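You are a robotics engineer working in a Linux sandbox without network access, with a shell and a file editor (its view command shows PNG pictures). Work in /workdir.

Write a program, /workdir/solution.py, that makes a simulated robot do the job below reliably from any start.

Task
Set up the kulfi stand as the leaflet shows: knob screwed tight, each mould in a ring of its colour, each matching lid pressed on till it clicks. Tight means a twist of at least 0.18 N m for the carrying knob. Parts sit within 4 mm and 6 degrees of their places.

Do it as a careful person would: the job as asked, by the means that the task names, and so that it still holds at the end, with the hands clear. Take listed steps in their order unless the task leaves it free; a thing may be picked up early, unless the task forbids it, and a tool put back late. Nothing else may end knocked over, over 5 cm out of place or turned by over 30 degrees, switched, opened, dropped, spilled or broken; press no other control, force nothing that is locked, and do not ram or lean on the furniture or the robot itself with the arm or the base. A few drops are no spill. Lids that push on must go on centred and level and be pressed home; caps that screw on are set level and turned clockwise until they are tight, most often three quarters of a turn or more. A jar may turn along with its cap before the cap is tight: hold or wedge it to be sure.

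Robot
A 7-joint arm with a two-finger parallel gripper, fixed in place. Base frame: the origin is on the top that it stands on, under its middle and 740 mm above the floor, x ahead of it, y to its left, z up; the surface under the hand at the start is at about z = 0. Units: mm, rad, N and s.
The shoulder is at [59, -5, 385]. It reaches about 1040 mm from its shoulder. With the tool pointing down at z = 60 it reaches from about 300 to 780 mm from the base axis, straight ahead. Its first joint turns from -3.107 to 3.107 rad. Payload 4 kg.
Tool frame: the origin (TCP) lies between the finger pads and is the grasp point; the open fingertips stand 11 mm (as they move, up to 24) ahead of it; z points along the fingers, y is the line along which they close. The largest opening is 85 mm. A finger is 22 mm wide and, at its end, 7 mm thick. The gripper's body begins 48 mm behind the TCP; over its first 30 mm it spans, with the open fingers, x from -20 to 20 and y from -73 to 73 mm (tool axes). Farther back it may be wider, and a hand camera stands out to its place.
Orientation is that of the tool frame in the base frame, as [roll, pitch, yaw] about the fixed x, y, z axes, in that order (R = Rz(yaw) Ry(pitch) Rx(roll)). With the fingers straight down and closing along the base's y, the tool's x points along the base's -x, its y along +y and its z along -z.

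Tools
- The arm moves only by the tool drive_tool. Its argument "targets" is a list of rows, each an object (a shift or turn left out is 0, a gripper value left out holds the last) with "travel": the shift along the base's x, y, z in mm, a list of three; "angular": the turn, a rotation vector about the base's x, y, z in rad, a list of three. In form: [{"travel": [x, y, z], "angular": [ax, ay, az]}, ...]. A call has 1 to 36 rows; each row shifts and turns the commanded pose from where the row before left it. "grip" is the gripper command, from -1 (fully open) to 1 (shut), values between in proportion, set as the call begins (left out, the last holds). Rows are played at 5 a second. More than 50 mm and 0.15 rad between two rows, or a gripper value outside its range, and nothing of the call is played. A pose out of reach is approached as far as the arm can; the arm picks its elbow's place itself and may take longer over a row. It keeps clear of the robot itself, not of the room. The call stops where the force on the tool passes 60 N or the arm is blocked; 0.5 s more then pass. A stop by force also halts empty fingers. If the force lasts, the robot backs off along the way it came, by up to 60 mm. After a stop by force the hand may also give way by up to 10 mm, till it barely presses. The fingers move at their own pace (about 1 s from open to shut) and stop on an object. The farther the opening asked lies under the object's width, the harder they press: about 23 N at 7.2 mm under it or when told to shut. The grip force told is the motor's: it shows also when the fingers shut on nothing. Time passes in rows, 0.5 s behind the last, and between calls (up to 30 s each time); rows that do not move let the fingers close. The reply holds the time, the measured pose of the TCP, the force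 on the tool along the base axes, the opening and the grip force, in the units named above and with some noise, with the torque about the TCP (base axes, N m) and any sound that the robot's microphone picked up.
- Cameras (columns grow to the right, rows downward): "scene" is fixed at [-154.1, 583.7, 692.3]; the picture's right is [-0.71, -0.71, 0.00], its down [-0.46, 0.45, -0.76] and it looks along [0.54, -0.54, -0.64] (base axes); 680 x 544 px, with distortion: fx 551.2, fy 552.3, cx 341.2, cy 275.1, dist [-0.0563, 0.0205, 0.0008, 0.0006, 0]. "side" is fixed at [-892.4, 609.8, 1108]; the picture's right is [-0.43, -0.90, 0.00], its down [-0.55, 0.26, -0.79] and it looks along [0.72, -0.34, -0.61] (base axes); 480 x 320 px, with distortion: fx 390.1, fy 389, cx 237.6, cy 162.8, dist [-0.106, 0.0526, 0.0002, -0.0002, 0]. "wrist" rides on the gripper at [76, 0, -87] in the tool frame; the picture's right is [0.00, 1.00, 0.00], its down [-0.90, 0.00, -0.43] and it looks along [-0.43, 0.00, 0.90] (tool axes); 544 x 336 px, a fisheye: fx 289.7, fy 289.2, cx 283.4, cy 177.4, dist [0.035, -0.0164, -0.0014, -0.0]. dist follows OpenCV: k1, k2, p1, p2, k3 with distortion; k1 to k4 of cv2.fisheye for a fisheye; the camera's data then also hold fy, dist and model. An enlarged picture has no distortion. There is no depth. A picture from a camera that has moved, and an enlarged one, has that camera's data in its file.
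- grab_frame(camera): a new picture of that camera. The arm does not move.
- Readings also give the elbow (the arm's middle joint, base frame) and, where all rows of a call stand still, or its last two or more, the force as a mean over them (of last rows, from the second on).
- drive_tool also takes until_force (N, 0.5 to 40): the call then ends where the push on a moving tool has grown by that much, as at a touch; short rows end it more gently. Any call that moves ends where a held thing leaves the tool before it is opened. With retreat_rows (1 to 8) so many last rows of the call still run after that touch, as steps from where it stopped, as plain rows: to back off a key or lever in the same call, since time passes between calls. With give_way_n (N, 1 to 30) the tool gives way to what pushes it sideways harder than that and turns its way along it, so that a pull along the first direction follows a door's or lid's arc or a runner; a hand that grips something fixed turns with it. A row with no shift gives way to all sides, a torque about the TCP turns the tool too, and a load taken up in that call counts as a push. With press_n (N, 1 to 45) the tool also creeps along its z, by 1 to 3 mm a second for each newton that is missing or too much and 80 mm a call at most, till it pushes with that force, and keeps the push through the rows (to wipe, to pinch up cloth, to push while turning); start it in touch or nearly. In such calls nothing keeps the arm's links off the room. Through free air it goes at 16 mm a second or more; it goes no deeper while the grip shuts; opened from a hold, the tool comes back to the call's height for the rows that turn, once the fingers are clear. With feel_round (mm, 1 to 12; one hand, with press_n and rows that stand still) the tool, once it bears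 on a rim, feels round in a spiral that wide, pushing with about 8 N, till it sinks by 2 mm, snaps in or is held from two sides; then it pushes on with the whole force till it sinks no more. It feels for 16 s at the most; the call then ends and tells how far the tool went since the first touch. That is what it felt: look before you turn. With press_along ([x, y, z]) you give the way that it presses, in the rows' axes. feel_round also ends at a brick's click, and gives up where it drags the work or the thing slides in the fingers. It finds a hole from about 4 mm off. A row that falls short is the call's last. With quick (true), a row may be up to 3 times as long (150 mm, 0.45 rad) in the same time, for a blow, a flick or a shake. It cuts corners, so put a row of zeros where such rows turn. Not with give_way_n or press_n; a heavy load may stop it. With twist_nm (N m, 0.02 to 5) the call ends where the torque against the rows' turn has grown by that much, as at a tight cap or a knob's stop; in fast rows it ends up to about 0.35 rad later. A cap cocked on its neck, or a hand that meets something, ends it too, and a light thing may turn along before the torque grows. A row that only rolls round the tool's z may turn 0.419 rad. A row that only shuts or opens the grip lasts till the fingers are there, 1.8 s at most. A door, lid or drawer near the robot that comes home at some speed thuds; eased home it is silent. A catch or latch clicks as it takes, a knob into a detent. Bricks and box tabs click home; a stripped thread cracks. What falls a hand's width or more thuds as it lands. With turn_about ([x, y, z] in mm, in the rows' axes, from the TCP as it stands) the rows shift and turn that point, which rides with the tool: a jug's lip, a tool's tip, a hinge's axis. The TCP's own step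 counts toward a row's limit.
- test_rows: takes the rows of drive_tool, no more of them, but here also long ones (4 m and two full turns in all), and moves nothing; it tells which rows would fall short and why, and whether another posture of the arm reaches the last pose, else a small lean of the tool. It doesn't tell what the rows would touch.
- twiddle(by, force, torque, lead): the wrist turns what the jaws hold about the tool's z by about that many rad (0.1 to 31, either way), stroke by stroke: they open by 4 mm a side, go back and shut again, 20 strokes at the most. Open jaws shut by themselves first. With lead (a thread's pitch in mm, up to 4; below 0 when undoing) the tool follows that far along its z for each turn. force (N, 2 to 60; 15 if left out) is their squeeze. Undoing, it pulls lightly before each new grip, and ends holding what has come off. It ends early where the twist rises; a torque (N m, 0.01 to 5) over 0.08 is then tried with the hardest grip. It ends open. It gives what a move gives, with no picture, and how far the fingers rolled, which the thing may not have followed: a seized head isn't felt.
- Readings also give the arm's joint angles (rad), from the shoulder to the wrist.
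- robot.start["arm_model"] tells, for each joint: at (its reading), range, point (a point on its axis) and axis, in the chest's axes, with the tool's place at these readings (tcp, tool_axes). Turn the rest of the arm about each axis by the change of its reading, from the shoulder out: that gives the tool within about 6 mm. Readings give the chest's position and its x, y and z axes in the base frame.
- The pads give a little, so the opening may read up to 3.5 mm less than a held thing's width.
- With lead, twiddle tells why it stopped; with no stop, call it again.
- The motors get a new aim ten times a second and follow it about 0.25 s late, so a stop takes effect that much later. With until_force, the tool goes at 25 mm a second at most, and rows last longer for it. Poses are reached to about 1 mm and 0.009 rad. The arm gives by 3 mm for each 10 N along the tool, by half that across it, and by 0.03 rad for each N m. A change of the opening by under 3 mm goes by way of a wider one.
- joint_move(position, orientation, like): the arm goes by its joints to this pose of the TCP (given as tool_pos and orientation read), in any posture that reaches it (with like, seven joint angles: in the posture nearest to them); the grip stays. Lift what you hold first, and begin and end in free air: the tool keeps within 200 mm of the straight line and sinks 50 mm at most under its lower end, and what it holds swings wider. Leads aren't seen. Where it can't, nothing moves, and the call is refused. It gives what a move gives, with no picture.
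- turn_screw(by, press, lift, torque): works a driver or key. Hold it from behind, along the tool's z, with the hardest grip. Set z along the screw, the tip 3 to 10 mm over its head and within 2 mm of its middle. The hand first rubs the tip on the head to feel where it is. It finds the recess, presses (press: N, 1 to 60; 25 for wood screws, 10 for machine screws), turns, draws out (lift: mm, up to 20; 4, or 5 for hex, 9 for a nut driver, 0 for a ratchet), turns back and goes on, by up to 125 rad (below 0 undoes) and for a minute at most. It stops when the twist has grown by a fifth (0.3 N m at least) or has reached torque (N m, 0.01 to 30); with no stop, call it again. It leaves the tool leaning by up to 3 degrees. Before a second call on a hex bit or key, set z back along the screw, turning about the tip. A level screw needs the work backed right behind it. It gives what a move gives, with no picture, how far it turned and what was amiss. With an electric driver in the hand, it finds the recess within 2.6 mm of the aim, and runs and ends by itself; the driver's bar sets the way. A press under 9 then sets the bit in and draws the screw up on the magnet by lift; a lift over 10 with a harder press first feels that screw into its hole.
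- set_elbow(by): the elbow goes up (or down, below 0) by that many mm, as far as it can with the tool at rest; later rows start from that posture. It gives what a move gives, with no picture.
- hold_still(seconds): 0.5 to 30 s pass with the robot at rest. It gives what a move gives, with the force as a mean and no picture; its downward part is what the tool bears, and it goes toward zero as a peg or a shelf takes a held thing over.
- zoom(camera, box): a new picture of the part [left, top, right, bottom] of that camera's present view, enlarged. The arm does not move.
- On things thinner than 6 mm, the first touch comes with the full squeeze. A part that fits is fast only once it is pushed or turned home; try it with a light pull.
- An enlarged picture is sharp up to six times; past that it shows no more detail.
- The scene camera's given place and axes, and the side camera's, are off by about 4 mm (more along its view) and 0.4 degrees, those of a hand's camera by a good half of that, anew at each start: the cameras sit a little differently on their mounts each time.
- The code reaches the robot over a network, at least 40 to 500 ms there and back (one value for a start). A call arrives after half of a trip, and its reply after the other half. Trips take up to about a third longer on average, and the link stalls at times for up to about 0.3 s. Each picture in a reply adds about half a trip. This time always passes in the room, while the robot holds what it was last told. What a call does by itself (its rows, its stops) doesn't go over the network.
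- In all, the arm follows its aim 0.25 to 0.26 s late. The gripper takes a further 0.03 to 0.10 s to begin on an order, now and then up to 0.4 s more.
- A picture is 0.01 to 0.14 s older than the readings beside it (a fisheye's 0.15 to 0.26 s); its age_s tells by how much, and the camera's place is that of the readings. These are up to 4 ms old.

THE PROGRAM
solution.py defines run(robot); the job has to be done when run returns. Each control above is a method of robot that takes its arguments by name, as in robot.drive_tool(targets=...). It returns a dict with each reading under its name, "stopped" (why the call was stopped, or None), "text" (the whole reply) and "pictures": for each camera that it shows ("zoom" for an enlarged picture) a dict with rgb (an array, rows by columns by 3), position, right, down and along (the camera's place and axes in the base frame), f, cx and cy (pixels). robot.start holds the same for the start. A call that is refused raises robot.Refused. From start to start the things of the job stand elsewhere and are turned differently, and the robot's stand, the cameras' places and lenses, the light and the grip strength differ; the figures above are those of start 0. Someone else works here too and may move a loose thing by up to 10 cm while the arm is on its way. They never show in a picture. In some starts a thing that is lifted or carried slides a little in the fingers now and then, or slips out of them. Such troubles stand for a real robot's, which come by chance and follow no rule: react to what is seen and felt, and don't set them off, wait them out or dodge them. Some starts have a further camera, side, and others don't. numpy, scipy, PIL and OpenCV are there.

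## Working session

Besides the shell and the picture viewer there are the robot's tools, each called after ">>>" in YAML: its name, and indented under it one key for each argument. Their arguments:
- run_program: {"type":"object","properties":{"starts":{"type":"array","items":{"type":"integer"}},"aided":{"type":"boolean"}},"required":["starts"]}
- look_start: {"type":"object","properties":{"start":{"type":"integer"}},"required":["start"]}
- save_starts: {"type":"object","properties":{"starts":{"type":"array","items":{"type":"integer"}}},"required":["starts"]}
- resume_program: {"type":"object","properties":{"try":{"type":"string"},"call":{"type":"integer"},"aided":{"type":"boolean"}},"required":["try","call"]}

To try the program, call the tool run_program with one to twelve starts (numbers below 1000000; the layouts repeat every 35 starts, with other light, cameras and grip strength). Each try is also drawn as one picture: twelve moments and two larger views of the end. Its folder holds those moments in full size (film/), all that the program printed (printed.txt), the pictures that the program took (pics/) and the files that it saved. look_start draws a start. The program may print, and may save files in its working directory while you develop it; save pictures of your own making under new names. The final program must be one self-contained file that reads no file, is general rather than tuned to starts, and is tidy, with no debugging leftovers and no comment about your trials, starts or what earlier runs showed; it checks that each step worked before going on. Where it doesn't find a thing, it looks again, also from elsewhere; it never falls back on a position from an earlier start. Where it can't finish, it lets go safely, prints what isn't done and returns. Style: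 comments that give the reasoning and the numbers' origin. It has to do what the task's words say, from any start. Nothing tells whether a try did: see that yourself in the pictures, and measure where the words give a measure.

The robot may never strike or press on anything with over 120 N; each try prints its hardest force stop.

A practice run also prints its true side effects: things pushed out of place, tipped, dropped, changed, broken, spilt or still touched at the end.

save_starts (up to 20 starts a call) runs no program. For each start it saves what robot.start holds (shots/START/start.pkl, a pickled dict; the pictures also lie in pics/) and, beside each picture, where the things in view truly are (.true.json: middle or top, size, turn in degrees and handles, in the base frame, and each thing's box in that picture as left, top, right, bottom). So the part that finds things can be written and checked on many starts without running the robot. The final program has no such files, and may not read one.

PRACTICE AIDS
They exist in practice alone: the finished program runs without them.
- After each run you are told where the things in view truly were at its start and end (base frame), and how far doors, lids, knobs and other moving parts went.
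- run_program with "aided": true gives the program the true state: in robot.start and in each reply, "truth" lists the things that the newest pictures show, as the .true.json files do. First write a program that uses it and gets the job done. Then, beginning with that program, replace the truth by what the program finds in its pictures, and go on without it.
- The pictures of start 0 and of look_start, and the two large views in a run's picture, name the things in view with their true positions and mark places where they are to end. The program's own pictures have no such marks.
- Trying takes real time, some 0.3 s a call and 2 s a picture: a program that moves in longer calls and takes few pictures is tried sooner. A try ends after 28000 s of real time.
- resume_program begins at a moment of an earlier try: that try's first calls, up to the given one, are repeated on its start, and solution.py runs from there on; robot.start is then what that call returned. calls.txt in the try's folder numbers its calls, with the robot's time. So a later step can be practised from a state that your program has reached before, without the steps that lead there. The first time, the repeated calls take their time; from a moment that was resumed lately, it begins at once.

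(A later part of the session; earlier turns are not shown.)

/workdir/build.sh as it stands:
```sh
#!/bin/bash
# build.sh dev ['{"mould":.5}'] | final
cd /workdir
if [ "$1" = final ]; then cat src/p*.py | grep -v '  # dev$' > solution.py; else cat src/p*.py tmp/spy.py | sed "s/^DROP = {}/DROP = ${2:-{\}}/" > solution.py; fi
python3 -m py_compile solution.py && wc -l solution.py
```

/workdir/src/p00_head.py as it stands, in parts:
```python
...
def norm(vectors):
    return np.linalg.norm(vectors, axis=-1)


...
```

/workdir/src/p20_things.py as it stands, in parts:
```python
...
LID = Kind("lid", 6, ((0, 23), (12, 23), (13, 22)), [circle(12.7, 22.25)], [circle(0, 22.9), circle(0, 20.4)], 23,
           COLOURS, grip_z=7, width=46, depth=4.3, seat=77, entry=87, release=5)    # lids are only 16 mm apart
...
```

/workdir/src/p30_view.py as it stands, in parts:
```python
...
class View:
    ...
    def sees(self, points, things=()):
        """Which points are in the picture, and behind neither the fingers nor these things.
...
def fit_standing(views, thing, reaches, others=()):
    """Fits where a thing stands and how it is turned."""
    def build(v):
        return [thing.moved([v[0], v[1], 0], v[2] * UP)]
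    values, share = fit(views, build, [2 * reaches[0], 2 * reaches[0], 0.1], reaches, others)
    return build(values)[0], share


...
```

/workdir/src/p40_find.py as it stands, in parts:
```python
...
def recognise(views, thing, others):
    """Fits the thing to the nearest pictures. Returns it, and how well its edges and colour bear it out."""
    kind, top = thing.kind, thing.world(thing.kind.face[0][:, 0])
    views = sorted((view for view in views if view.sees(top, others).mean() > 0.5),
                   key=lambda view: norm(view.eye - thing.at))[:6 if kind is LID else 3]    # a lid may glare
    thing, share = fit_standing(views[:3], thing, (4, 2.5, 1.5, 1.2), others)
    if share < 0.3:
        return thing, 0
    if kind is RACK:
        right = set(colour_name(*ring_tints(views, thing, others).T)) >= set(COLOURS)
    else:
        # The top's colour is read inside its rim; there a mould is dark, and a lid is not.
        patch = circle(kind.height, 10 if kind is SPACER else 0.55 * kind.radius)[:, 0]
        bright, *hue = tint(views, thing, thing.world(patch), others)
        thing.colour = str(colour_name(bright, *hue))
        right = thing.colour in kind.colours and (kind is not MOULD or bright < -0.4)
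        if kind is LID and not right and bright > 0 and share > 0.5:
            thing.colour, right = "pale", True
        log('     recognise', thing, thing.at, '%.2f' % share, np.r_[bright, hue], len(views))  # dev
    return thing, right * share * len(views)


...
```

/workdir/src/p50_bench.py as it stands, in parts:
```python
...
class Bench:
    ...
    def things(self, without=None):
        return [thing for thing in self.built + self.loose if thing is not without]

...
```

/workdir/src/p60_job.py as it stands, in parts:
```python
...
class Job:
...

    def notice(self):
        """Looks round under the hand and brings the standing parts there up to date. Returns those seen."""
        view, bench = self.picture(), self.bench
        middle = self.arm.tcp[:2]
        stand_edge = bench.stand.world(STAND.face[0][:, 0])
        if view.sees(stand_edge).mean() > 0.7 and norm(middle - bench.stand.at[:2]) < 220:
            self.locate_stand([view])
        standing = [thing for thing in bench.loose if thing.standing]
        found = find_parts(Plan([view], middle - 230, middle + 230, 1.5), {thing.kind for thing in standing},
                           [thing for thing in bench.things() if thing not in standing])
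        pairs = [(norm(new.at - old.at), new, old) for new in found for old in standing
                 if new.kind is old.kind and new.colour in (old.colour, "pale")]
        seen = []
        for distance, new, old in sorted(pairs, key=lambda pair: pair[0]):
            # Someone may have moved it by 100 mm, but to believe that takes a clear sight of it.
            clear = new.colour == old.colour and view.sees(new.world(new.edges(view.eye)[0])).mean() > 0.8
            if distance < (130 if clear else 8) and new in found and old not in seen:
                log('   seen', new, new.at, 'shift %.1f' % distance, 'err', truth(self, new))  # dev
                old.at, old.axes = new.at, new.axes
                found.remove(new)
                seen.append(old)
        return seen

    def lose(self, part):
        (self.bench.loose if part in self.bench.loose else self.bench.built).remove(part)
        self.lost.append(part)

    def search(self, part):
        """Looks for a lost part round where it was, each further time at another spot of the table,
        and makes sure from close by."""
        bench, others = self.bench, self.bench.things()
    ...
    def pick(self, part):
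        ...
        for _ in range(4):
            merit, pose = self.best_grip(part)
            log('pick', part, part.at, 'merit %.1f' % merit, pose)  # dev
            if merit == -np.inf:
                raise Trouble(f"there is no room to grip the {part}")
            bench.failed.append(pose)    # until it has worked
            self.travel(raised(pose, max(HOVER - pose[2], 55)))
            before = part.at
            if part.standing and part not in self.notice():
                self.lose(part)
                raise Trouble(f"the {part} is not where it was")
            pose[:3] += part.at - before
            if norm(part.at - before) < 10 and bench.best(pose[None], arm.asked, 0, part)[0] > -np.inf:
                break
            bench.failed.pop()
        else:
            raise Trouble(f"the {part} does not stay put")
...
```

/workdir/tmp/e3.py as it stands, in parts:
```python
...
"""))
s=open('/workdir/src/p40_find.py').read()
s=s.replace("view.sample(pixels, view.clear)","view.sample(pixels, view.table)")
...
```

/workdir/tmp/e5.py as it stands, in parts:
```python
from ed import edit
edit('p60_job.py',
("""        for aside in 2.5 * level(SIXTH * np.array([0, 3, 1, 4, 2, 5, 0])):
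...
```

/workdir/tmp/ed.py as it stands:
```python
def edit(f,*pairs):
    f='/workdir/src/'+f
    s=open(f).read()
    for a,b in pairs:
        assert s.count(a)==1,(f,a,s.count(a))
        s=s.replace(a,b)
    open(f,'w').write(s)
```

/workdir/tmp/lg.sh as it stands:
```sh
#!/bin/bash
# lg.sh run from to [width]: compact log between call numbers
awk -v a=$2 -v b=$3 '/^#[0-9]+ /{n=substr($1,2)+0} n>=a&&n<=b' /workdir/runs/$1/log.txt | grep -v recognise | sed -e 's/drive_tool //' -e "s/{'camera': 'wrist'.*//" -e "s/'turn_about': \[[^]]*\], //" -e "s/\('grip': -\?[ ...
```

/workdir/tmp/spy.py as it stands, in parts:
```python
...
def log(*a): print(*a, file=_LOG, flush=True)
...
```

View /workdir/tmp/v.png

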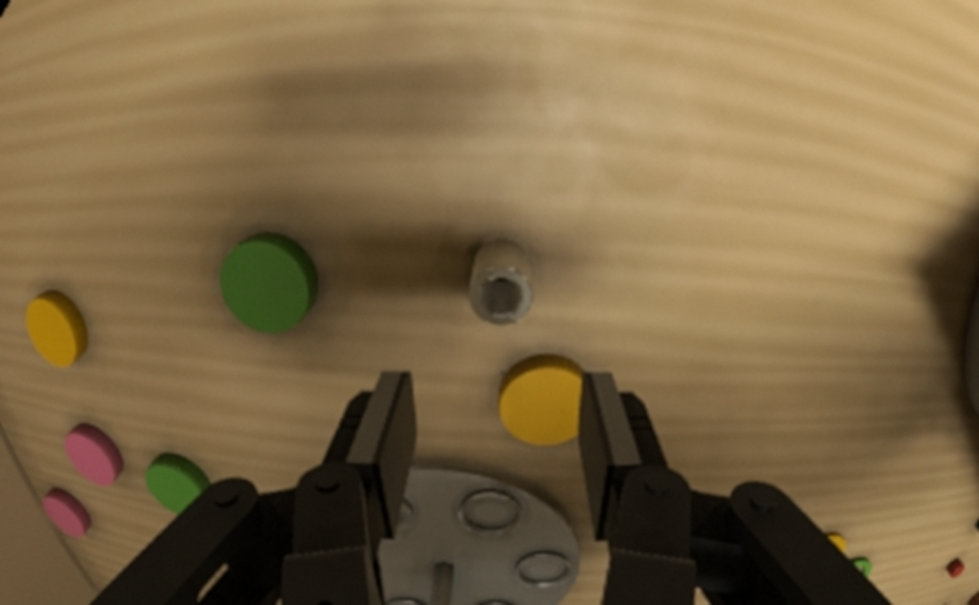

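```bash
cd /workdir/tmp && cat ed.py && python3 - <<'E'
from ed import edit
edit('p40_find.py',('''        if kind is LID and not right and bright > 0 and share > 0.5:
            thing.colour, right = "pale", True
''',''))
edit('p60_job.py',('''    def notice(self):
        """Looks round under the hand and brings the standing parts there up to date. Returns those seen."""
''','''    def notice(self, part):
        """Looks round under the hand and brings the standing parts there up to date.
        Returns whether this part is among them."""
'''),
('''new.colour in (old.colour, "pale")]''','''new.colour == old.colour]'''),
('''            clear = new.colour == old.colour and view.sees(''','''            clear = view.sees('''),
('''                seen.append(old)
        return seen
''','''                seen.append(old)
        if part not in seen:
            # Glare or the hand's shadow can take a part's colour; where it was, its edges will do.
            new, share = fit_standing([view], part, (4, 2.5, 1.5, 1.2), bench.things(part))
            log('   by edges', new.at - part.at, share)  # dev
            if share < 0.5 or norm(new.at - part.at) > 8:
                return False
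            part.at, part.axes = new.at, new.axes
        return True
'''),
('''part.standing and part not in self.notice():''','''part.standing and not self.notice(part):'''))
E
cd .. && ./build.sh dev '{"mould":0.25,"lid":0.25,"spacer":0.4,"knob":0.4,"rack":0.2}'
```

```text
def edit(f,*pairs):
    f='/workdir/src/'+f
    s=open(f).read()
    for a,b in pairs:
        assert s.count(a)==1,(f,a,s.count(a))
        s=s.replace(a,b)
    open(f,'w').write(s)
1783 solution.py
```

>>> run_program:
  starts: [5,10]
  aided: true

```text
start 5: the program ran to its end; ended at 800 s after 411 calls; force stops 0; side effects: none; picture: runs/026_start5/film.png
truly, at the start (base frame, mm): kulfi stand middle [396.0, 21.0, 44.0], turned -45.0 degrees; spacer tube middle [593.0, 24.0, 18.0], turned -160.0 degrees; ring rack middle [207.0, 176.0, 15.0], turned -40.0 degrees; kulfi mould middle [528.0, -114.0, 40.0], turned 140.0 degrees; kulfi mould middle [529.0, -227.0, 40.0], turned 8.0 degrees; kulfi mould middle [381.0, 255.0, 40.0], turned 141.0 degrees; kulfi mould middle [298.0, -188.0, 40.0], turned 91.0 degrees; kulfi mould middle [710.0, -87.0, 40.0], turned -138.0 degrees; kulfi mould middle [641.0, -28.0, 40.0], turned 33.0 degrees; carrying knob middle [538.0, 57.0, 29.0], turned -138.0 degrees; mould lid middle [352.0, -109.0, 7.0], turned -43.0 degrees; mould lid middle [435.0, -285.0, 7.0], turned -68.0 degrees; mould lid middle [660.0, -159.0, 7.0], turned 83.0 degrees; mould lid middle [628.0, -237.0, 7.0], turned -33.0 degrees; mould lid middle [717.0, 51.0, 7.0], turned -99.0 degrees; mould lid middle [562.0, -52.0, 7.0], turned -47.0 degrees
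truly, at the end (base frame, mm): kulfi stand middle [403.0, 18.0, 44.0], turned -50.0 degrees; spacer tube middle [403.0, 18.0, 25.0], turned -165.0 degrees; ring rack middle [403.0, 19.0, 58.0], turned -52.0 degrees; kulfi mould middle [363.0, 67.0, 47.0], turned 159.0 degrees; kulfi mould middle [465.0, 29.0, 47.0], turned -2.0 degrees; kulfi mould middle [449.0, -239.0, 17.0], turned 85.0 degrees; kulfi mould middle [442.0, -30.0, 47.0], turned 86.0 degrees; kulfi mould middle [341.0, 9.0, 47.0], turned 134.0 degrees; kulfi mould middle [380.0, -39.0, 47.0], turned -3.0 degrees; carrying knob middle [403.0, 19.0, 101.0], turned -161.0 degrees; mould lid middle [352.0, -109.0, 7.0], turned -43.0 degrees; mould lid middle [435.0, -285.0, 7.0], turned -68.0 degrees; mould lid middle [660.0, -159.0, 7.0], turned 83.0 degrees; mould lid middle [628.0, -237.0, 7.0], turned -33.0 degrees; mould lid middle [717.0, 51.0, 7.0], turned -99.0 degrees; mould lid middle [562.0, -52.0, 7.0], turned -47.0 degrees
INJECTED DROP of pink mould at [374.4, 187.1, 193.6]; looking again
   at call 216
the pink mould was dropped
INJECTED DROP of pink mould at [519.6, -123.0, 139.3]; looking again
   at call 242
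the pink mould was dropped
the yellow mould stands askew; putting it in anew
the yellow mould stands askew; putting it in anew
there is no room to grip the pink mould; looking again
   at call 381
there is no room to grip the pink mould; looking again
   at call 383
there is no room to grip the pink mould; looking again
   at call 385
there is no room to grip the pink mould; looking again
   at call 387
there is no room to grip the pink mould; looking again
   at call 389
there is no room to grip the pink mould; looking again
   at call 391
there is no room to grip the pink mould; looking again
   at call 393
there is no room to grip the pink mould; looking again
   at call 395
there is no room to grip the pink mould; looking again
   at call 397
there is no room to grip the pink mould; looking again
   at call 399
there is no room to grip the pink mould; looking again
   at call 401
there is no room to grip the pink mould; looking again
   at call 403
there is no room to grip the pink mould; looking again
   at call 405
there is no room to grip the pink mould; looking again
   at call 407
there is no room to grip the pink mould; looking again
   at call 409
not done: mould, lid, lid, lid, lid, lid, lid

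start 10: the program ran to its end; ended at 189 s after 94 calls; force stops 0; side effects: none; picture: runs/026_start10/film.png
truly, at the start (base frame, mm): kulfi stand middle [217.0, 184.0, 44.0], turned -1.0 degrees; spacer tube middle [374.0, 323.0, 18.0], turned -38.0 degrees; ring rack middle [-9.0, 262.0, 15.0], turned 0.0 degrees; kulfi mould middle [541.0, 164.0, 40.0], turned -156.0 degrees; kulfi mould middle [366.0, 196.0, 40.0], turned -155.0 degrees; kulfi mould middle [470.0, 441.0, 40.0], turned 179.0 degrees; kulfi mould middle [406.0, 396.0, 40.0], turned 57.0 degrees; kulfi mould middle [537.0, 496.0, 40.0], turned 101.0 degrees; kulfi mould middle [467.0, 221.0, 40.0], turned -60.0 degrees; carrying knob middle [22.0, 383.0, 29.0], turned 174.0 degrees; mould lid middle [489.0, 322.0, 7.0], turned 87.0 degrees; mould lid middle [241.0, 356.0, 7.0], turned 98.0 degrees; mould lid middle [378.0, 117.0, 7.0], turned 22.0 degrees; mould lid middle [490.0, -50.0, 7.0], turned 115.0 degrees; mould lid middle [302.0, 51.0, 7.0], turned -174.0 degrees; mould lid middle [465.0, 73.0, 7.0], turned -4.0 degrees
truly, at the end (base frame, mm): kulfi stand middle [217.0, 184.0, 44.0], turned -1.0 degrees; spacer tube middle [216.0, 184.0, 25.0], turned -56.0 degrees; ring rack middle [216.0, 184.0, 58.0], turned -119.0 degrees; kulfi mould middle [541.0, 164.0, 40.0], turned -156.0 degrees; kulfi mould middle [366.0, 196.0, 40.0], turned -155.0 degrees; kulfi mould middle [470.0, 441.0, 40.0], turned 179.0 degrees; kulfi mould middle [406.0, 396.0, 40.0], turned 57.0 degrees; kulfi mould middle [537.0, 496.0, 40.0], turned 101.0 degrees; kulfi mould middle [467.0, 221.0, 40.0], turned -60.0 degrees; carrying knob middle [22.0, 383.0, 29.0],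 turned 174.0 degrees; mould lid middle [489.0, 322.0, 7.0], turned 87.0 degrees; mould lid middle [241.0, 356.0, 7.0], turned 98.0 degrees; mould lid middle [378.0, 117.0, 7.0], turned 22.0 degrees; mould lid middle [490.0, -50.0, 7.0], turned 115.0 degrees; mould lid middle [302.0, 51.0, 7.0], turned -174.0 degrees; mould lid middle [465.0, 73.0, 7.0], turned -4.0 degrees
there is no clear way; looking again
   at call 55
the rack is not to be made out in the hand; looking again
   at call 58
the rack is not to be made out in the hand; looking again
   at call 61
there is no room to set the rack down; looking again
   at call 62
the rack is not to be made out in the hand; looking again
   at call 65
the rack is not to be made out in the hand; looking again
   at call 68
the rack is not to be made out in the hand; looking again
   at call 71
there is no room to set the rack down; looking again
   at call 72
the rack is not to be made out in the hand; looking again
   at call 75
the rack is not to be made out in the hand; looking again
   at call 78
the rack is not to be made out in the hand; looking again
   at call 81
there is no room to set the rack down; looking again
   at call 82
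the rack is not to be made out in the hand; looking again
   at call 85
the rack is not to be made out in the hand; looking again
   at call 88
the rack is not to be made out in the hand; looking again
   at call 91
not done: rack, knob, mould, mould, mould, mould, mould, mould, lid, lid, lid, lid, lid, lid, tightening the knob
```

```bash
cd /workdir; tmp/lg.sh 026_start10 44 62 220
```

```text
#44 {press_n: 10, feel_round: 4, press_along: [0, 0, -1], n: 3, } t 86.7 [216.3, 187.2, 48.6] F [0.0, -0.5, 0.8] Mz 0.0 w 23.5 stopped in row 3: it sank and bears again, or is held from two sides {the tool went since the
   inserted 0.1 
#45 {grip: 0.24, n: 1, } t 87.7 [216.3, 187.2, 48.5] F [-0.7, 0.7, 0.2] Mz 0.0 w 31.6  
#46 {n: 6, d: [0.0, 0.0, 113.5]} t 89.7 [217.7, 187.6, 163.7] F [-0.1, -0.3, -0.4] Mz 0.0 w 31.6  
#47 zoom 
   stand [215.98 184.56   0.  ] -1.3 0.84 truth [-1.0, 0.6, -0.5, -0.3]
   fitted white spacer [-0.2   0.45 -0.78] [-0. -0.] 0.97 err [-0.2, 0.1, -0.8]
   done white spacer clicked False truth ([-0.2, 0.1, -0.8], {centre: [216.0, 185.0, 25.0], yaw: -56.0, tilt: 0, foot_top_z: [7.0, 43.0]})
#48 {grip: -0.03, n: 1, } t 90.9 [217.7, 187.6, 163.6] F [-0.4, 0.9, -0.2] Mz 0.01 w 43.4  
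pick rack [ -6.04 263.68   0.  ] merit 25.8 [ -6.01 265.48  34.9    1.55  -0.12]
#49 {n: 9, d: [-223.7, 77.9, -38.6]} t 93.3 [-7.9, 266.1, 123.1] F [-0.1, -0.5, -0.1] Mz 0.02 w 43.4  
#50 grab_frame 
   seen rack [ -9.   263.35   0.  ] shift 3.0 err [-0.0, 1.3, 0.0, -0.5]
#51 {until_force: 6, n: 5, d: [-1.1, -1.0, -69.0]} t 97.5 [-8.4, 264.2, 55.3] F [0.7, -0.5, 0.0] Mz 0.01 w 43.4  
#52 {n: 1, d: [-0.4, 0.7, -0.9]} t 98.3 [-8.3, 265.0, 54.0] F [-0.7, -0.5, -0.7] Mz -0.03 w 43.4  
#53 {until_force: 6, n: 1, d: [-0.7, 0.1, -19.1]} t 99.6 [-8.9, 264.8, 33.7] F [-0.3, 0.3, -0.5] Mz 0.0 w 43.4  
#54 {grip: 1.0, n: 1, } t 100.8 [-8.9, 264.9, 34.0] F [0.2, -0.5, 0.5] Mz 0.0 w 25.7  
#55 {n: 3, d: [0.0, 0.0, 18.0]} t 101.9 [-7.0, 264.8, 53.0] F [0.6, 0.3, -0.7] Mz 0.02 w 25.7  
place rack [215.98 184.56  43.  ] merit 22.2 [216.03 186.11  77.     1.54  -0.12]
TROUBLE there is no clear way
#56 {until_force: 10, n: 4, d: [0.0, 0.0, 100.0]} t 113.7 [-9.3, 266.2, 134.1] F [-0.1, 0.1, -1.0] Mz -0.01 w 25.7 stopped in row 4: the force on the tool changed by as much as was asked; the commanded pose now lies on t
place rack [215.98 184.56  43.  ] merit 21.6 [217.35 185.29  77.     0.49  -0.12]
#57 {n: 15, d: [226.7, -80.9, 3.9]} t 117.4 [216.9, 183.8, 138.4] F [0.4, 0.3, -0.3] Mz 0.02 w 26.0  
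#58 zoom 
   held rack moved [ 3.21  0.59 -0.68] axis [-0.16 -0.    0.03] 0.33 err [3.6, 1.0, 6.5, 8.3]
TROUBLE the rack is not to be made out in the hand
#59 {until_force: 10, n: 2, d: [0.0, 0.0, 41.6]} t 120.4 [215.7, 183.9, 182.2] F [0.8, 0.2, -1.3] Mz 0.0 w 26.0  
place rack [215.98 184.56  43.  ] merit 17.0 [217.3  183.74  77.    -0.56  -0.12]
#60 {n: 11, d: [1.6, -0.2, -44.2]} t 123.2 [218.2, 184.2, 135.2] F [-0.1, 0.0, -0.6] Mz -0.02 w 26.0  
#61 zoom 
   held rack moved [-3.24 -0.08  0.15] axis [ 0.15  0.   -0.01] 0.32 err [2.1, -1.5, 6.3, 8.8]
TROUBLE the rack is not to be made out in the hand
#62 {until_force: 10, n: 2, d: [0.0, 0.0, 44.8]} t 126.4 [217.8, 186.5, 181.2] F [-0.1, 0.1, -0.9] Mz 0.0 w 26.0  
TROUBLE there is no room to set the rack down
```

View /workdir/runs/026_start10/film.png

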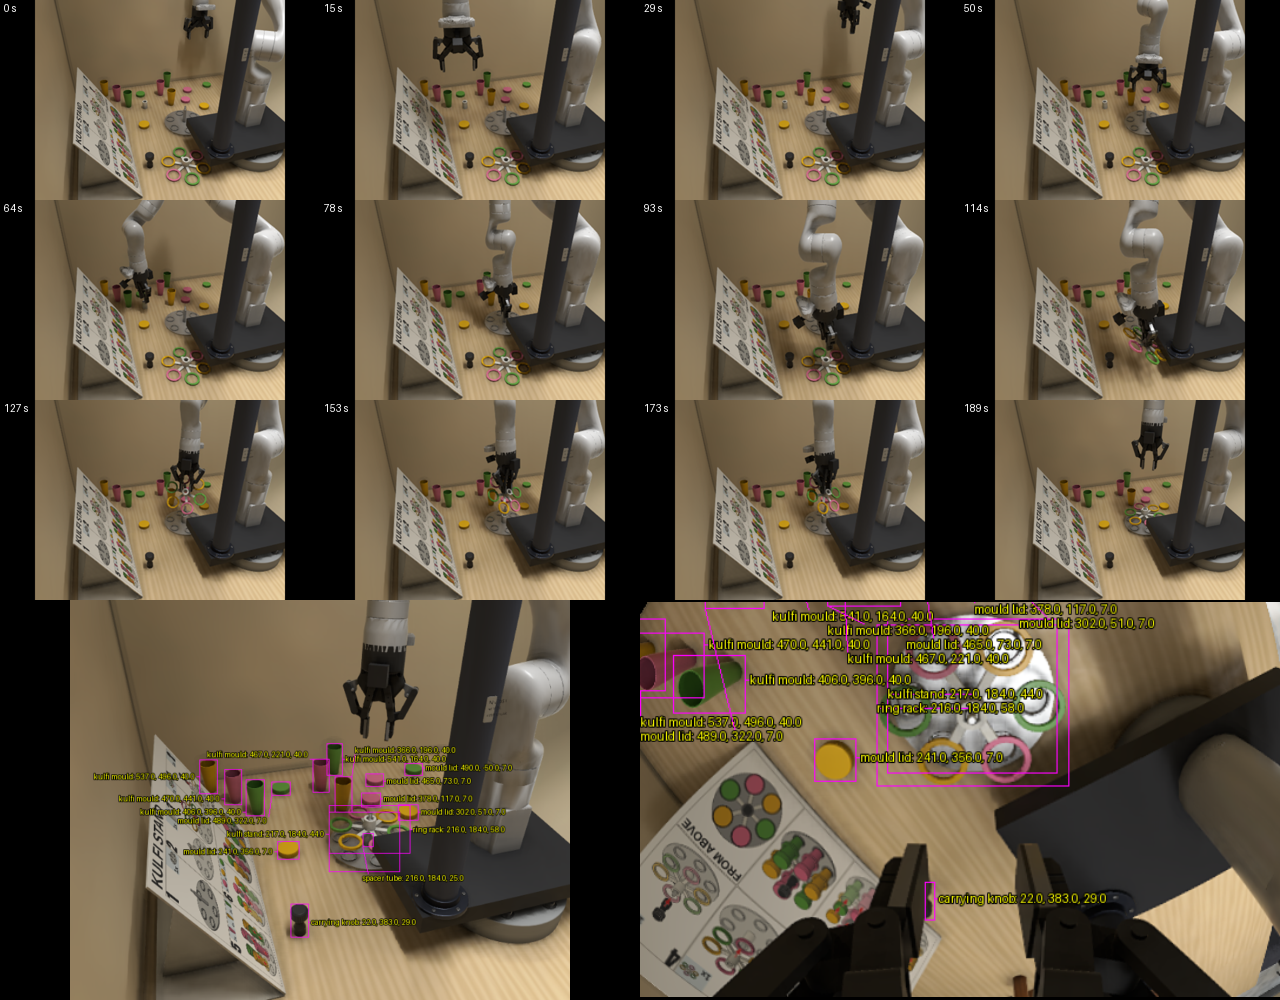

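```bash
cd /workdir && tmp/lg.sh 026_start5 214 300 200 | grep -v "^#.*\(grab_frame\|zoom\)" | grep -v "^   seen\|^   stand" | cut -c1-200 | head -90
```

```text
#214 {grip: -0.24, n: 1, d: [0, 0, 0]} t 424.3 [374.2, 186.5, 193.4] F [0.2, -0.2, 0.0] Mz -0.01 w 52.7  {heard: thud}
#215 {n: 5, d: [0, 0, 0]} t 426.3 [374.1, 186.5, 193.4] F [1.1, -1.3, 0.5] Mz 0.02 w 52.7  
#216 {grip: 1.0, n: 1, d: [0, 0, 0]} t 428.0 [374.4, 187.1, 193.6] F [0.3, 1.0, -0.1] Mz -0.02 w 0.0  
TROUBLE INJECTED DROP of pink mould at [374.4, 187.1, 193.6]
#217 {until_force: 10, n: 1, d: [0.0, 0.0, 1.0]} t 429.2 [374.4, 187.2, 194.9] F [-0.6, 0.4, -0.1] Mz 0.01 w 0.0  
#218 {grip: -1.0, n: 1, } t 431.4 [373.9, 187.4, 195.4] F [0.5, -0.5, -0.4] Mz 0.01 w 85.2  
#219 {n: 6, d: [1.6, 6.9, 64.6]} t 433.6 [376.2, 193.4, 258.6] F [0.0, 1.1, 0.1] Mz -0.04 w 85.2  
#221 {n: 18, d: [-0.7, 0.9, -38.6]} t 438.9 [375.7, 195.1, 220.7] F [1.5, -0.7, -0.5] Mz 0.01 w 85.2  
#223 {n: 18, d: [-0.2, -0.8, 19.3]} t 444.2 [375.0, 194.0, 240.9] F [-0.1, 0.3, -1.1] Mz 0.0 w 85.2  
     stained [421. 216.  16.] 1.65 | [437. -78.  89.] 0.87 | [335.  44.  47.] 0.84 | [335.  38.  47.] 0.84 | [391. -34.  40.] 0.81 | [433. -72.  89.] 0.78 | [393. -26.  47.] 0.75 | [421. 208.  16.] 0.
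     guesses [421. 216.  15.] [0.9 0.5 0.1] 0.88 283 | [419.  89.  84.] [ 0.  -0.1 -1. ] 0.51 65 | [422.  86.  42.] [ 0.  -0.1 -1. ] 0.46 46 | [333.  33.  38.] [ 0.1 -0.   1. ] 0.50 32 | [336.  18.  8
search pink mould [375.45 194.26 111.51] -> (array([421.01, 216.05,  15.18]), array([0.87, 0.49, 0.1 ]), np.float64(0.881159420289855), ([1.0, 1.1, -1.8], {centre: [420.0, 215.0, 17.0], yaw: 120.0, ti
#225 {n: 5, d: [46.0, 22.1, -53.3]} t 450.2 [421.0, 216.5, 187.3] F [-0.5, -0.5, -0.3] Mz -0.01 w 85.2  
#227 {n: 18, d: [0.0, -0.4, -39.7]} t 455.5 [421.5, 215.6, 148.2] F [0.0, -1.1, -0.1] Mz 0.01 w 85.2  
#229 {n: 18, d: [-0.5, 0.5, 19.4]} t 460.9 [421.3, 216.2, 168.2] F [-0.3, 0.2, 0.1] Mz 0.0 w 85.2  
     guesses [421. 216.  16.] [0.9 0.5 0.1] 0.69 177 | [421. 216.  16.] [0.9 0.5 0.1] 0.69 177 | [422. 212.  15.] [1.  0.  0.1] 0.22 -63 | [418. 219.  15.] [0.5 0.8 0.1] 0.19 -73 |
   close (array([420.61, 215.95,  16.48]), array([0.87, 0.49, 0.09]), np.float64(0.6941896024464832), ([0.6, 1.0, -0.5], {centre: [420.0, 215.0, 17.0], yaw: 120.0, tilt: 85, foot_top_z: [-8.0, 42.0]})
#231 {grip: -0.36, n: 1, } t 464.8 [421.3, 216.2, 168.1] F [-0.4, -0.4, 0.5] Mz -0.02 w 58.3  
pick pink mould [385.87 196.49  12.94] merit -31.1 [451.9  233.59  27.83   0.41   0.12]
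#232 {n: 17, d: [30.6, 17.4, -43.1]} t 469.2 [452.3, 233.0, 123.2] F [-0.3, 0.2, -0.2] Mz -0.01 w 58.3  
#233 {until_force: 6, n: 5, d: [-0.4, 0.6, -62.3]} t 473.1 [453.1, 232.5, 60.7] F [0.9, -0.3, -0.1] Mz -0.01 w 58.3  
#234 {n: 1, d: [-0.8, 0.8, 0.2]} t 474.2 [452.4, 233.3, 61.9] F [0.0, -0.7, -0.2] Mz 0.0 w 58.3  
#235 {until_force: 6, n: 2, d: [-0.5, 0.3, -34.1]} t 476.5 [451.4, 234.1, 28.1] F [0.1, 1.3, -0.3] Mz -0.03 w 58.3  
#236 {grip: 1.0, n: 1, } t 478.6 [451.6, 234.4, 28.1] F [-0.3, -0.2, 0.5] Mz 0.0 w 40.3  
#237 {n: 3, d: [0.0, 0.0, 18.0]} t 480.1 [449.4, 234.4, 45.0] F [0.6, 0.4, -0.9] Mz -0.01 w 40.3  
place None None merit -inf None
set down pink mould 0 [ 525.37 -119.86    0.  ] -52.066242723686244 [ 518.08 -122.91   82.88    0.4     1.59]
#238 {n: 17, d: [68.7, -357.3, 93.9]} t 486.3 [518.7, -123.2, 138.7] F [-0.3, 0.3, 0.0] Mz -0.01 w 40.3  
#239 {n: 9, d: [0, 0, 0]} t 489.1 [519.6, -122.9, 139.3] F [0.2, -0.7, 0.2] Mz -0.01 w 40.3  
#240 {grip: -0.27, n: 1, d: [0, 0, 0]} t 490.6 [519.6, -123.0, 139.4] F [1.4, -0.1, -0.3] Mz 0.02 w 54.2  
#241 {n: 5, d: [0, 0, 0]} t 492.6 [519.6, -123.0, 139.4] F [-0.5, 0.4, -0.2] Mz 0.01 w 54.2  
#242 {grip: 1.0, n: 1, d: [0, 0, 0]} t 494.5 [519.6, -123.0, 139.3] F [-0.6, 0.3, -0.1] Mz -0.01 w 0.0  
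TROUBLE INJECTED DROP of pink mould at [519.6, -123.0, 139.3]
#243 {until_force: 10, n: 2, d: [0.0, 0.0, 40.7]} t 497.1 [519.9, -122.7, 179.5] F [-0.4, 0.4, -0.1] Mz -0.01 w 0.0  
#244 {grip: -1.0, n: 1, } t 499.2 [519.8, -123.1, 179.2] F [-0.3, 0.7, -0.3] Mz 0.02 w 85.0  
#245 {n: 18, d: [4.2, 1.8, 80.8]} t 503.9 [524.7, -122.2, 261.2] F [-0.8, -0.2, 0.0] Mz -0.03 w 85.0  
#246 {n: 18, d: [-73.0, 19.2, 38.8]} t 508.5 [450.8, -102.4, 301.0] F [0.3, 0.0, -0.5] Mz 0.04 w 85.0  
#247 joint_move {position: [450.8, -102.4, 301.0], orientation: [3.14, -0.452, -0.255], like: [-0.2571436359501228, 0.2, 0, 2.25, 0, 0.25, 0]} t 517.5 [451.0, -102.5, 301.2] F [0.1, 0.2, 0.1] Mz 0.01 
#248 {n: 18, d: [73.0, -18.8, -41.2]} t 522.2 [523.6, -121.0, 259.8] F [-0.5, -0.4, -0.3] Mz 0.0 w 85.0  
#250 {n: 18, d: [0.4, -0.3, -39.8]} t 527.5 [524.2, -121.8, 219.5] F [0.3, -0.1, -0.2] Mz 0.0 w 85.0  
#252 {n: 18, d: [-0.2, 0.5, 20.5]} t 532.9 [524.5, -121.4, 241.0] F [0.4, 0.1, 0.0] Mz -0.01 w 85.0  
     stained [ 446. -237.   16.] 1.36 | [ 440. -241.   16.] 1.12 | [440.   3.  89.] 1.02 | [430.  51.  40.] 0.88 | [466.   5.  40.] 0.76 | [432.  39.  47.] 0.72 | [468. -31. 128.] 0.71 | [384.  67.  4
     guesses [ 449. -238.   15.] [-1.  -0.1  0.1] 0.86 179 | [437. -40. 126.] [-0.1  0.  -1. ] 0.47 56 | [442.  -4.  93.] [-0.  0. -1.] 0.60 47 | [439.  -2.  80.] [-0.1  0.2  1. ] 0.55 45 | [428.  40.
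search pink mould [ 524.04 -121.29  102.33] -> (array([ 448.55, -237.82,   14.94]), array([-0.99, -0.11,  0.12]), np.float64(0.8634361233480177), ([-0.5, 1.2, -2.1], {centre: [449.0, -239.0, 17.0], ya
#254 {n: 7, d: [-76.0, -116.4, -53.5]} t 539.2 [448.3, -239.2, 186.7] F [0.0, -0.2, 0.4] Mz 0.0 w 85.0  
#256 {n: 18, d: [0.2, 1.4, -39.2]} t 544.6 [448.8, -237.2, 148.3] F [0.1, 0.2, -0.3] Mz -0.03 w 85.0  
#258 {n: 18, d: [-0.3, -0.6, 19.2]} t 549.9 [448.0, -237.3, 167.9] F [-0.2, 0.3, -0.3] Mz -0.01 w 85.0  
     guesses [ 450. -238.   17.] [-1.  -0.1  0.1] 0.70 181 | [ 450. -238.   17.] [-1.  -0.1  0.1] 0.69 179 | [ 450. -238.   17.] [-1.  -0.1  0.1] 0.69 179 | [ 450. -239.   19.] [-0.9  0.5  0.1] 0.20 -
   close (array([ 449.62, -237.79,   17.11]), array([-0.99, -0.12,  0.09]), np.float64(0.6966966966966966), ([0.6, 1.2, 0.1], {centre: [449.0, -239.0, 17.0], yaw: 85.0, tilt: 85, foot_top_z: [-13.0, 4
#260 {grip: -0.36, n: 1, } t 554.1 [448.1, -237.3, 168.0] F [0.0, -0.2, 0.1] Mz 0.01 w 58.4  
pick pink mould [641.45 -26.52   0.  ] merit 27.4 [641.45 -26.52  84.64   1.39   0.  ]
#261 {n: 10, d: [193.3, 210.8, -28.4]} t 557.2 [641.8, -25.1, 138.9] F [0.1, 0.0, 0.4] Mz 0.0 w 58.4  
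#263 {until_force: 6, n: 4, d: [-0.2, -1.8, -31.4]} t 560.8 [642.4, -27.8, 106.2] F [0.1, 0.3, -1.0] Mz 0.01 w 58.4  
#264 {n: 1, d: [-0.6, 0.6, 0.9]} t 561.9 [641.5, -27.5, 107.4] F [0.0, -0.6, -0.4] Mz 0.02 w 58.4  
#265 {until_force: 6, n: 1, d: [0.1, 0.6, -22.8]} t 563.8 [640.9, -25.5, 84.9] F [0.8, -0.4, -0.1] Mz 0.01 w 58.4  
#266 {grip: 1.0, n: 1, } t 565.9 [640.9, -25.7, 85.6] F [-0.9, -0.2, -0.4] Mz -0.01 w 39.0  
#267 {n: 3, d: [0.0, 0.0, 18.0]} t 567.5 [640.8, -25.7, 102.6] F [0.2, 0.1, -0.2] Mz -0.02 w 39.0  
place pink mould [378.64 -37.57   7.  ] merit 27.0 [379.37 -36.82  92.6    0.8    0.  ]
#268 {n: 12, d: [-261.4, -11.1, 87.0]} t 571.0 [378.3, -38.8, 190.6] F [-1.0, -0.1, 0.1] Mz 0.01 w 39.0  
   held pink mould moved [ 0.66 -0.62  0.03] axis [-0.  0.  0.] 0.89 err [0.7, 1.2, -0.0]
#270 {until_force: 6, n: 6, d: [0.9, 1.7, -53.0]} t 575.5 [380.4, -36.7, 138.7] F [0.1, -0.5, -0.1] Mz 0.02 w 39.0  
#271 {n: 1, d: [-0.8, -0.1, -0.7]} t 576.6 [379.5, -36.1, 137.7] F [0.4, 0.0, -0.7] Mz 0.02 w 39.0  
#272 {n: 1, d: [-0.2, -0.6, -0.0]} t 577.8 [379.3, -37.1, 137.8] F [-0.2, -0.2, 0.4] Mz 0.05 w 39.0  
#273 {until_force: 4, n: 3, d: [0.0, 0.0, -51.2]} t 580.7 [380.6, -37.0, 95.5] F [0.5, -1.2, 2.9] Mz 0.0 w 39.0 stopped in row 3: the force on the tool changed by as much as was asked; the commanded p
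   peck at 2.9
#274 {n: 1, d: [0.0, 0.0, 5.0]} t 581.9 [380.1, -36.6, 99.8] F [1.2, 1.0, -0.7] Mz 0.02 w 39.0  
#275 {n: 1, d: [0.7, -0.0, 0.0]} t 583.0 [379.9, -36.4, 100.5] F [1.0, -0.7, -0.6] Mz -0.05 w 39.0  
#276 {n: 1, d: [1.0, -0.2, -0.5]} t 584.2 [381.1, -37.2, 99.5] F [-0.5, 0.0, 0.8] Mz 0.01 w 39.0  
#277 {until_force: 4, n: 1, d: [0.0, 0.0, -12.9]} t 585.8 [382.0, -37.4, 92.6] F [0.6, 0.5, 1.7] Mz 0.0 w 39.0 stopped in row 1: the force on the tool changed by as much as was asked; the commanded po
   inserted -0.0 
#278 {grip: -0.12, n: 1, } t 587.2 [382.0, -37.4, 92.5] F [0.3, -0.3, -0.9] Mz 0.01 w 48.2  
#279 {n: 5, d: [0.0, 0.0, 69.5]} t 589.1 [380.6, -37.3, 162.9] F [-0.5, 0.5, 0.2] Mz 0.0 w 47.6  
   fitted pink mould [ 0.61 -0.3  -0.34] [0.01 0.03] 0.85 err [-0.0, 0.9, -0.4]
   done pink mould clicked False truth ([-0.0, 0.9, -0.4], {centre: [380.0, -39.0, 47.0], yaw: -1.0, tilt: 0, foot_top_z: [7.0, 87.0]})
   fitted pink mould [ 0.64 -0.22 -0.01] [0.01 0.03] 0.86 err [0.0, 1.0, -0.0]
#281 {grip: -0.36, n: 1, } t 591.8 [380.5, -37.3, 162.8] F [0.0, 0.4, 0.7] Mz -0.01 w 57.9  
pick yellow mould [ 529.5  -226.54    0.  ] merit 27.4 [ 529.5  -226.54   84.64    0.86    0.  ]
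#282 {n: 9, d: [149.0, -189.2, -23.2]} t 594.8 [528.9, -226.4, 140.3] F [0.3, 0.6, 0.7] Mz 0.0 w 57.5  
#284 {until_force: 6, n: 4, d: [0.9, 0.4, -32.8]} t 598.3 [528.9, -225.9, 108.4] F [-0.8, -0.3, -0.9] Mz 0.04 w 57.5  
#285 {until_force: 6, n: 1, d: [0.9, -0.1, -23.8]} t 600.2 [530.0, -225.2, 83.1] F [0.2, -0.1, 0.7] Mz 0.01 w 57.5  
#286 {grip: 1.0, n: 1, } t 601.8 [530.3, -225.6, 83.7] F [-0.5, -0.8, 1.1] Mz 0.01 w 39.1  
#287 {n: 3, d: [0.0, 0.0, 18.0]} t 603.3 [530.5, -226.3, 101.6] F [-0.3, 0.4, -0.4] Mz 0.01 w 39.1  
place yellow mould [463.17  28.34   7.  ] merit 27.3 [463.62  28.74  90.7    0.72   0.  ]
#288 {n: 12, d: [-66.9, 255.0, 86.1]} t 606.9 [465.4, 27.1, 187.4] F [-0.1, -0.4, -0.3] Mz 0.03 w 39.1  
   held yellow mould moved [ 1.02 -0.33  0.02] axis [-0.01  0.    0.  ] 0.84 err [1.2, 1.2, 0.7]
#290 {until_force: 6, n: 6, d: [-1.4, 1.7, -51.7]} t 611.3 [463.7, 29.8, 134.9] F [1.0, 0.8, -0.4] Mz -0.02 w 39.1  
#291 {n: 1, d: [-0.2, -1.0, 0.6]} t 612.5 [463.1, 29.0, 136.1] F [0.2, 0.0, -1.1] Mz -0.04 w 39.1  
#292 {n: 1, d: [0.2, -0.4, -0.3]} t 613.6 [463.1, 28.9, 136.1] F [-0.9, 0.0, 0.3] Mz -0.01 w 39.1  
#293 {n: 1, d: [0.2, -0.4, -0.3]} t 614.8 [463.9, 28.5, 134.9] F [-0.3, 0.0, -1.6] Mz -0.01 w 39.1  
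#294 {n: 1, d: [-0.3, -0.1, 0.6]} t 615.9 [463.8, 28.5, 134.9] F [0.8, 0.3, -1.0] Mz 0.02 w 39.1  
```

View /workdir/runs/026_start5/film.png

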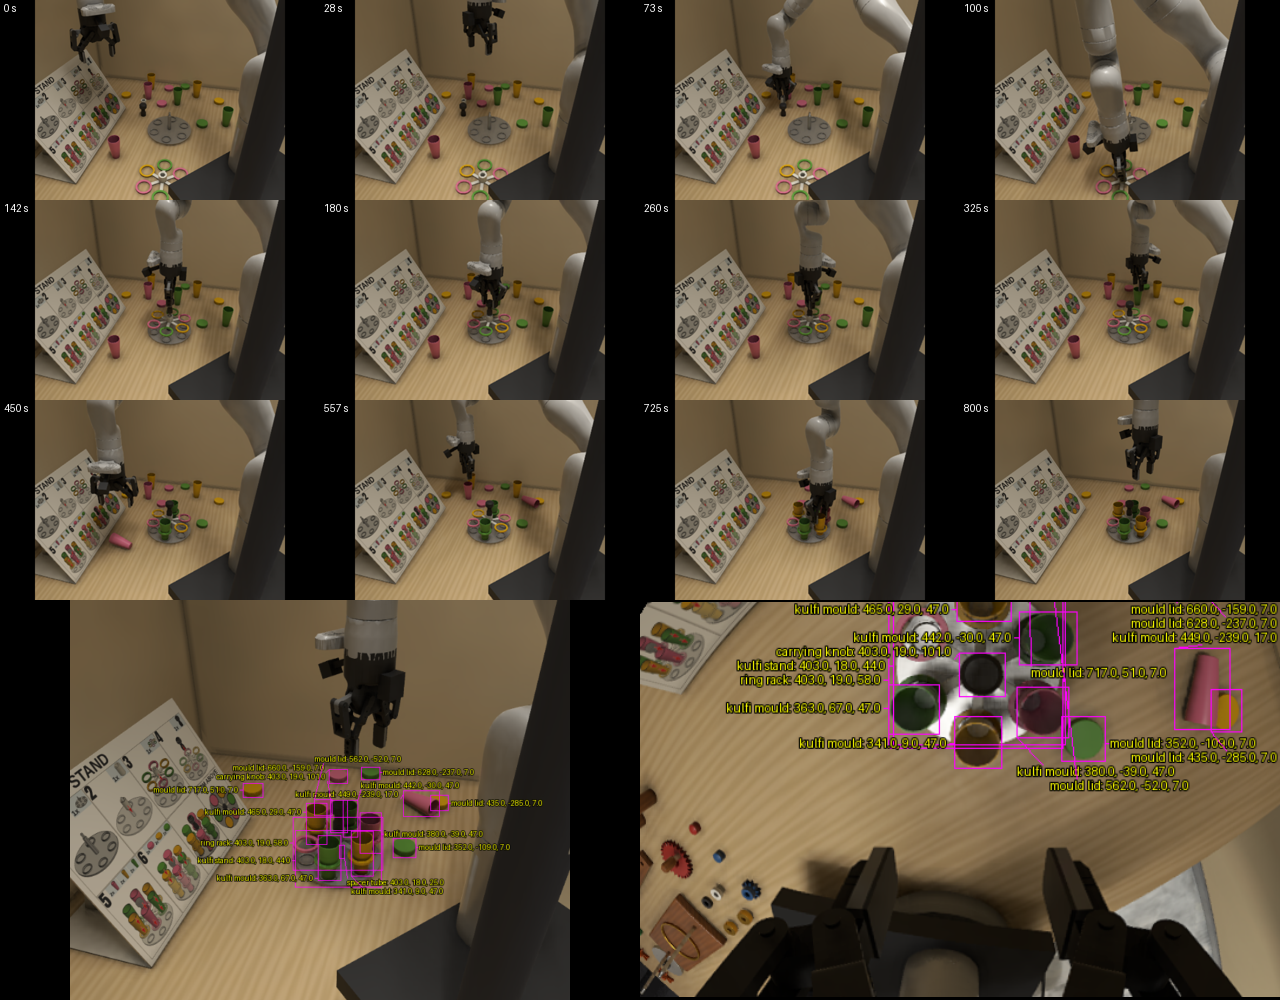

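```bash
cd /workdir && grep "play\|done .*mould\|fitted .* mould\|peck\|inserted" runs/026_start5/log.txt | sed -e "s/'//g" | cut -c1-250; grep -c . runs/026_start5/log.txt
```

```text
   inserted -0.1 
   inserted -1.5 
   inserted 0.2 
   play 11.2 14.2 0.524 | 12.1 14.2 0.511 | 13.8 14.2 0.493 | 14.9 14.2 0.498 | 15.8 14.2 0.486 | 17.0 14.2 0.480 | ([0.0, 1.1, -0.5, 5.2], {centre: [399.0, 20.0, 44.0], yaw: -51.0, tilt: 0, foot_top_z: [0.0, 87.0]}) ([1.0, 1.1, 0.0, 6.2], {centre: [
   inserted 0.3 
   fitted green mould [0.01 0.05 0.5 ] [-0.01  0.01] 0.84 err [0.7, -0.5, 0.5]
   done green mould clicked False truth ([0.7, -0.5, 0.5], {centre: [358.0, 69.0, 47.0], yaw: 159.0, tilt: 0, foot_top_z: [7.0, 87.0]})
   fitted green mould [-0.02  0.54  0.01] [-0.01  0.01] 0.86 err [0.6, -0.1, 0.0]
   peck at 10.9
   peck at 8.4
   peck at 8.8
   inserted 1.5 
   fitted green mould [ 0.53 -0.02  1.04] [-0.02  0.03] 0.81 err [-0.3, -0.3, 1.0]
   done green mould clicked False truth ([-0.3, -0.3, 1.0], {centre: [442.0, -28.0, 47.0], yaw: 88.0, tilt: 0, foot_top_z: [7.0, 87.0]})
   fitted green mould [0.5  0.76 0.02] [-0.02  0.03] 0.84 err [-0.3, 0.3, -0.0]
   peck at 2.9
   inserted -0.0 
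   fitted pink mould [ 0.61 -0.3  -0.34] [0.01 0.03] 0.85 err [-0.0, 0.9, -0.4]
   done pink mould clicked False truth ([-0.0, 0.9, -0.4], {centre: [380.0, -39.0, 47.0], yaw: -1.0, tilt: 0, foot_top_z: [7.0, 87.0]})
   fitted pink mould [ 0.64 -0.22 -0.01] [0.01 0.03] 0.86 err [0.0, 1.0, -0.0]
   peck at 8.5
   peck at 5.7
   inserted 1.3 
   fitted yellow mould [ 0.33  0.04 -3.13] [-0.03 -0.01] 0.76 err [0.4, -1.6, -3.1]
   done yellow mould clicked False truth ([0.4, -1.6, -3.1], {centre: [465.0, 29.0, 47.0], yaw: -2.0, tilt: 0, foot_top_z: [7.0, 87.0]})
   fitted yellow mould [ 0.18  0.9  -0.01] [-0.03 -0.01] 0.84 err [0.5, -0.5, -0.0]
   peck at 3.5
   peck at 3.2
   inserted 2.6 
   fitted yellow mould [ 0.19  0.37 -1.81] [0.04 0.  ] 0.77 err [-0.3, 3.7, -1.8]
   done yellow mould clicked False truth ([-0.3, 3.7, -1.8], {centre: [342.0, 8.0, 47.0], yaw: 121.0, tilt: 1, foot_top_z: [7.0, 88.0]})
   peck at 8.5
   peck at 6.7
   inserted 0.9 
   fitted yellow mould [ 0.18 -0.11 -1.65] [0.05 0.  ] 0.76 err [0.7, 3.5, -1.7]
   done yellow mould clicked False truth ([0.7, 3.5, -1.7], {centre: [341.0, 8.0, 47.0], yaw: 126.0, tilt: 0, foot_top_z: [7.0, 87.0]})
   inserted 1.6 
   fitted yellow mould [ 0.09 -0.14 -1.79] [ 0.03 -0.  ] 0.78 err [0.4, 3.3, -1.8]
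   done yellow mould clicked False truth ([0.4, 3.3, -1.8], {centre: [341.0, 9.0, 47.0], yaw: 134.0, tilt: 2, foot_top_z: [6.0, 88.0]})
   fitted yellow mould [ 0.05 -0.58  0.01] [0.03 0.01] 0.80 err [0.7, 2.9, -0.0]
698
```

```bash
cd /workdir && grep -n "^   stand\|play\|tight\|^calib" runs/026_start5/log.txt | sed -e "s/'//g" | cut -c1-130 | sed -n 1,60p; grep -n "zoom" runs/026_start5/log.txt | cut -c1-12 | tr '\n' ' '
```

```text
24:   stand [398.34  22.26   0.  ] 14.7 0.70 truth [2.3, 1.3, -0.5, -0.3]
28:   stand [397.97  21.06   0.  ] 14.8 0.93 truth [2.0, 0.1, -0.5, -0.2]
32:   stand [397.36  23.78   0.  ] 14.7 0.86 truth [1.4, 2.8, -0.5, -0.3]
36:   stand [394.68  22.39   0.  ] 14.8 0.91 truth [-1.3, 1.4, -0.5, -0.2]
38:calibrate [-0.14 -0.16  0.    1.01 -0.01  0.02] [-1.51  0.69 -0.96] 0.990036231884058
39:   stand [396.53  22.25   0.  ] 14.9 0.99 truth [0.5, 1.3, -0.5, -0.1]
76:   stand [397.45  23.48   0.  ] 14.9 0.83 truth [1.5, 2.5, -0.5, -0.1]
106:   stand [396.69  22.1    0.  ] 14.9 0.97 truth [0.7, 1.1, -0.5, -0.1]
115:   stand [396.59  22.08   0.  ] 14.9 0.95 truth [0.6, 1.1, -0.5, -0.1]
137:   stand [396.61  22.49   0.  ] 14.9 0.72 truth [0.6, 1.5, -0.5, -0.1]
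144:   stand [396.16  22.6    0.  ] 14.7 0.74 truth [0.2, 1.6, -0.5, -0.3]
173:   stand [396.39  22.43   0.  ] 14.7 0.77 truth [0.4, 1.4, -0.5, -0.3]
259:   tight [-0.09, 0.11, 0.11, 0.15, 0.17, 0.3, 0.26]
264:   stand [399.17  21.37   0.  ] 14.2 0.51 truth [0.2, 1.4, -0.5, 5.2]
271:   stand [399.01  21.1    0.  ] 14.2 0.48 truth [0.0, 1.1, -0.5, 5.2]
272:   play 11.2 14.2 0.524 | 12.1 14.2 0.511 | 13.8 14.2 0.493 | 14.9 14.2 0.498 | 15.8 14.2 0.486 | 17.0 14.2 0.480 | ([0.0, 1.1
300:   stand [398.82  20.92   0.  ] 11.2 0.51 truth [-0.2, 0.9, -0.5, 2.2]
307:   stand [398.53  20.77   0.  ] 10.3 0.52 truth [-0.5, 0.8, -0.5, 1.3]
329:   stand [399.57  20.61   0.  ] 11.2 0.52 truth [0.6, 0.6, -0.5, 2.2]
362:   stand [402.09  19.83   0.  ] 7.8 0.68 truth [0.1, 0.8, -0.5, -4.2]
465:   stand [401.77  20.15   0.  ] 7.7 0.66 truth [-0.2, 1.2, -0.5, -4.3]
479:   stand [401.74  19.92   0.  ] 7.8 0.64 truth [-0.3, 0.9, -0.5, -3.2]
504:   stand [402.03  20.14   0.  ] 8.0 0.62 truth [0.0, 1.1, -0.5, -3.0]
531:   stand [403.98  19.63   0.  ] 6.2 0.66 truth [-0.0, 1.6, -0.5, -3.8]
553:   stand [403.46  19.23   0.  ] 6.1 0.69 truth [-0.5, 1.2, -0.5, -3.9]
579:   stand [403.18  19.29   0.  ] 5.8 0.65 truth [0.2, 1.3, -0.5, -4.2]
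593:   stand [403.28  19.47   0.  ] 5.8 0.70 truth [0.3, 1.5, -0.5, -4.2]
613:   stand [403.23  19.45   0.  ] 5.5 0.60 truth [0.2, 1.5, -0.5, -4.5]
627:   stand [403.31  19.44   0.  ] 5.4 0.66 truth [0.3, 1.4, -0.5, -4.6]
634:   stand [403.07  19.61   0.  ] 5.6 0.63 truth [0.1, 1.6, -0.5, -4.4]
29:#21 zoom  33:#24 zoom  37:#27 zoom  104:#37 zoom 114:#44 zoom 135:#55 zoom 143:#60 zoom 171:#70 zoom 263:#146 zoo 266:#148 zoo 268:#150 zoo 270:#152 zoo 298:#162 zoo 306:#167 zoo 327:#176 zoo 361:#204 zoo 395:#226 zoo 397:#228 zoo 399:#230 zoo 433:#255 zoo 435:#257 zoo 437:#259 zoo 463:#269 zoo 478:#280 zoo 502:#289 zoo 530:#312 zoo 551:#321 zoo 578:#343 zoo 591:#351 zoo 612:#367 zoo 625:#375 zoo 633:#380 zoo 
```

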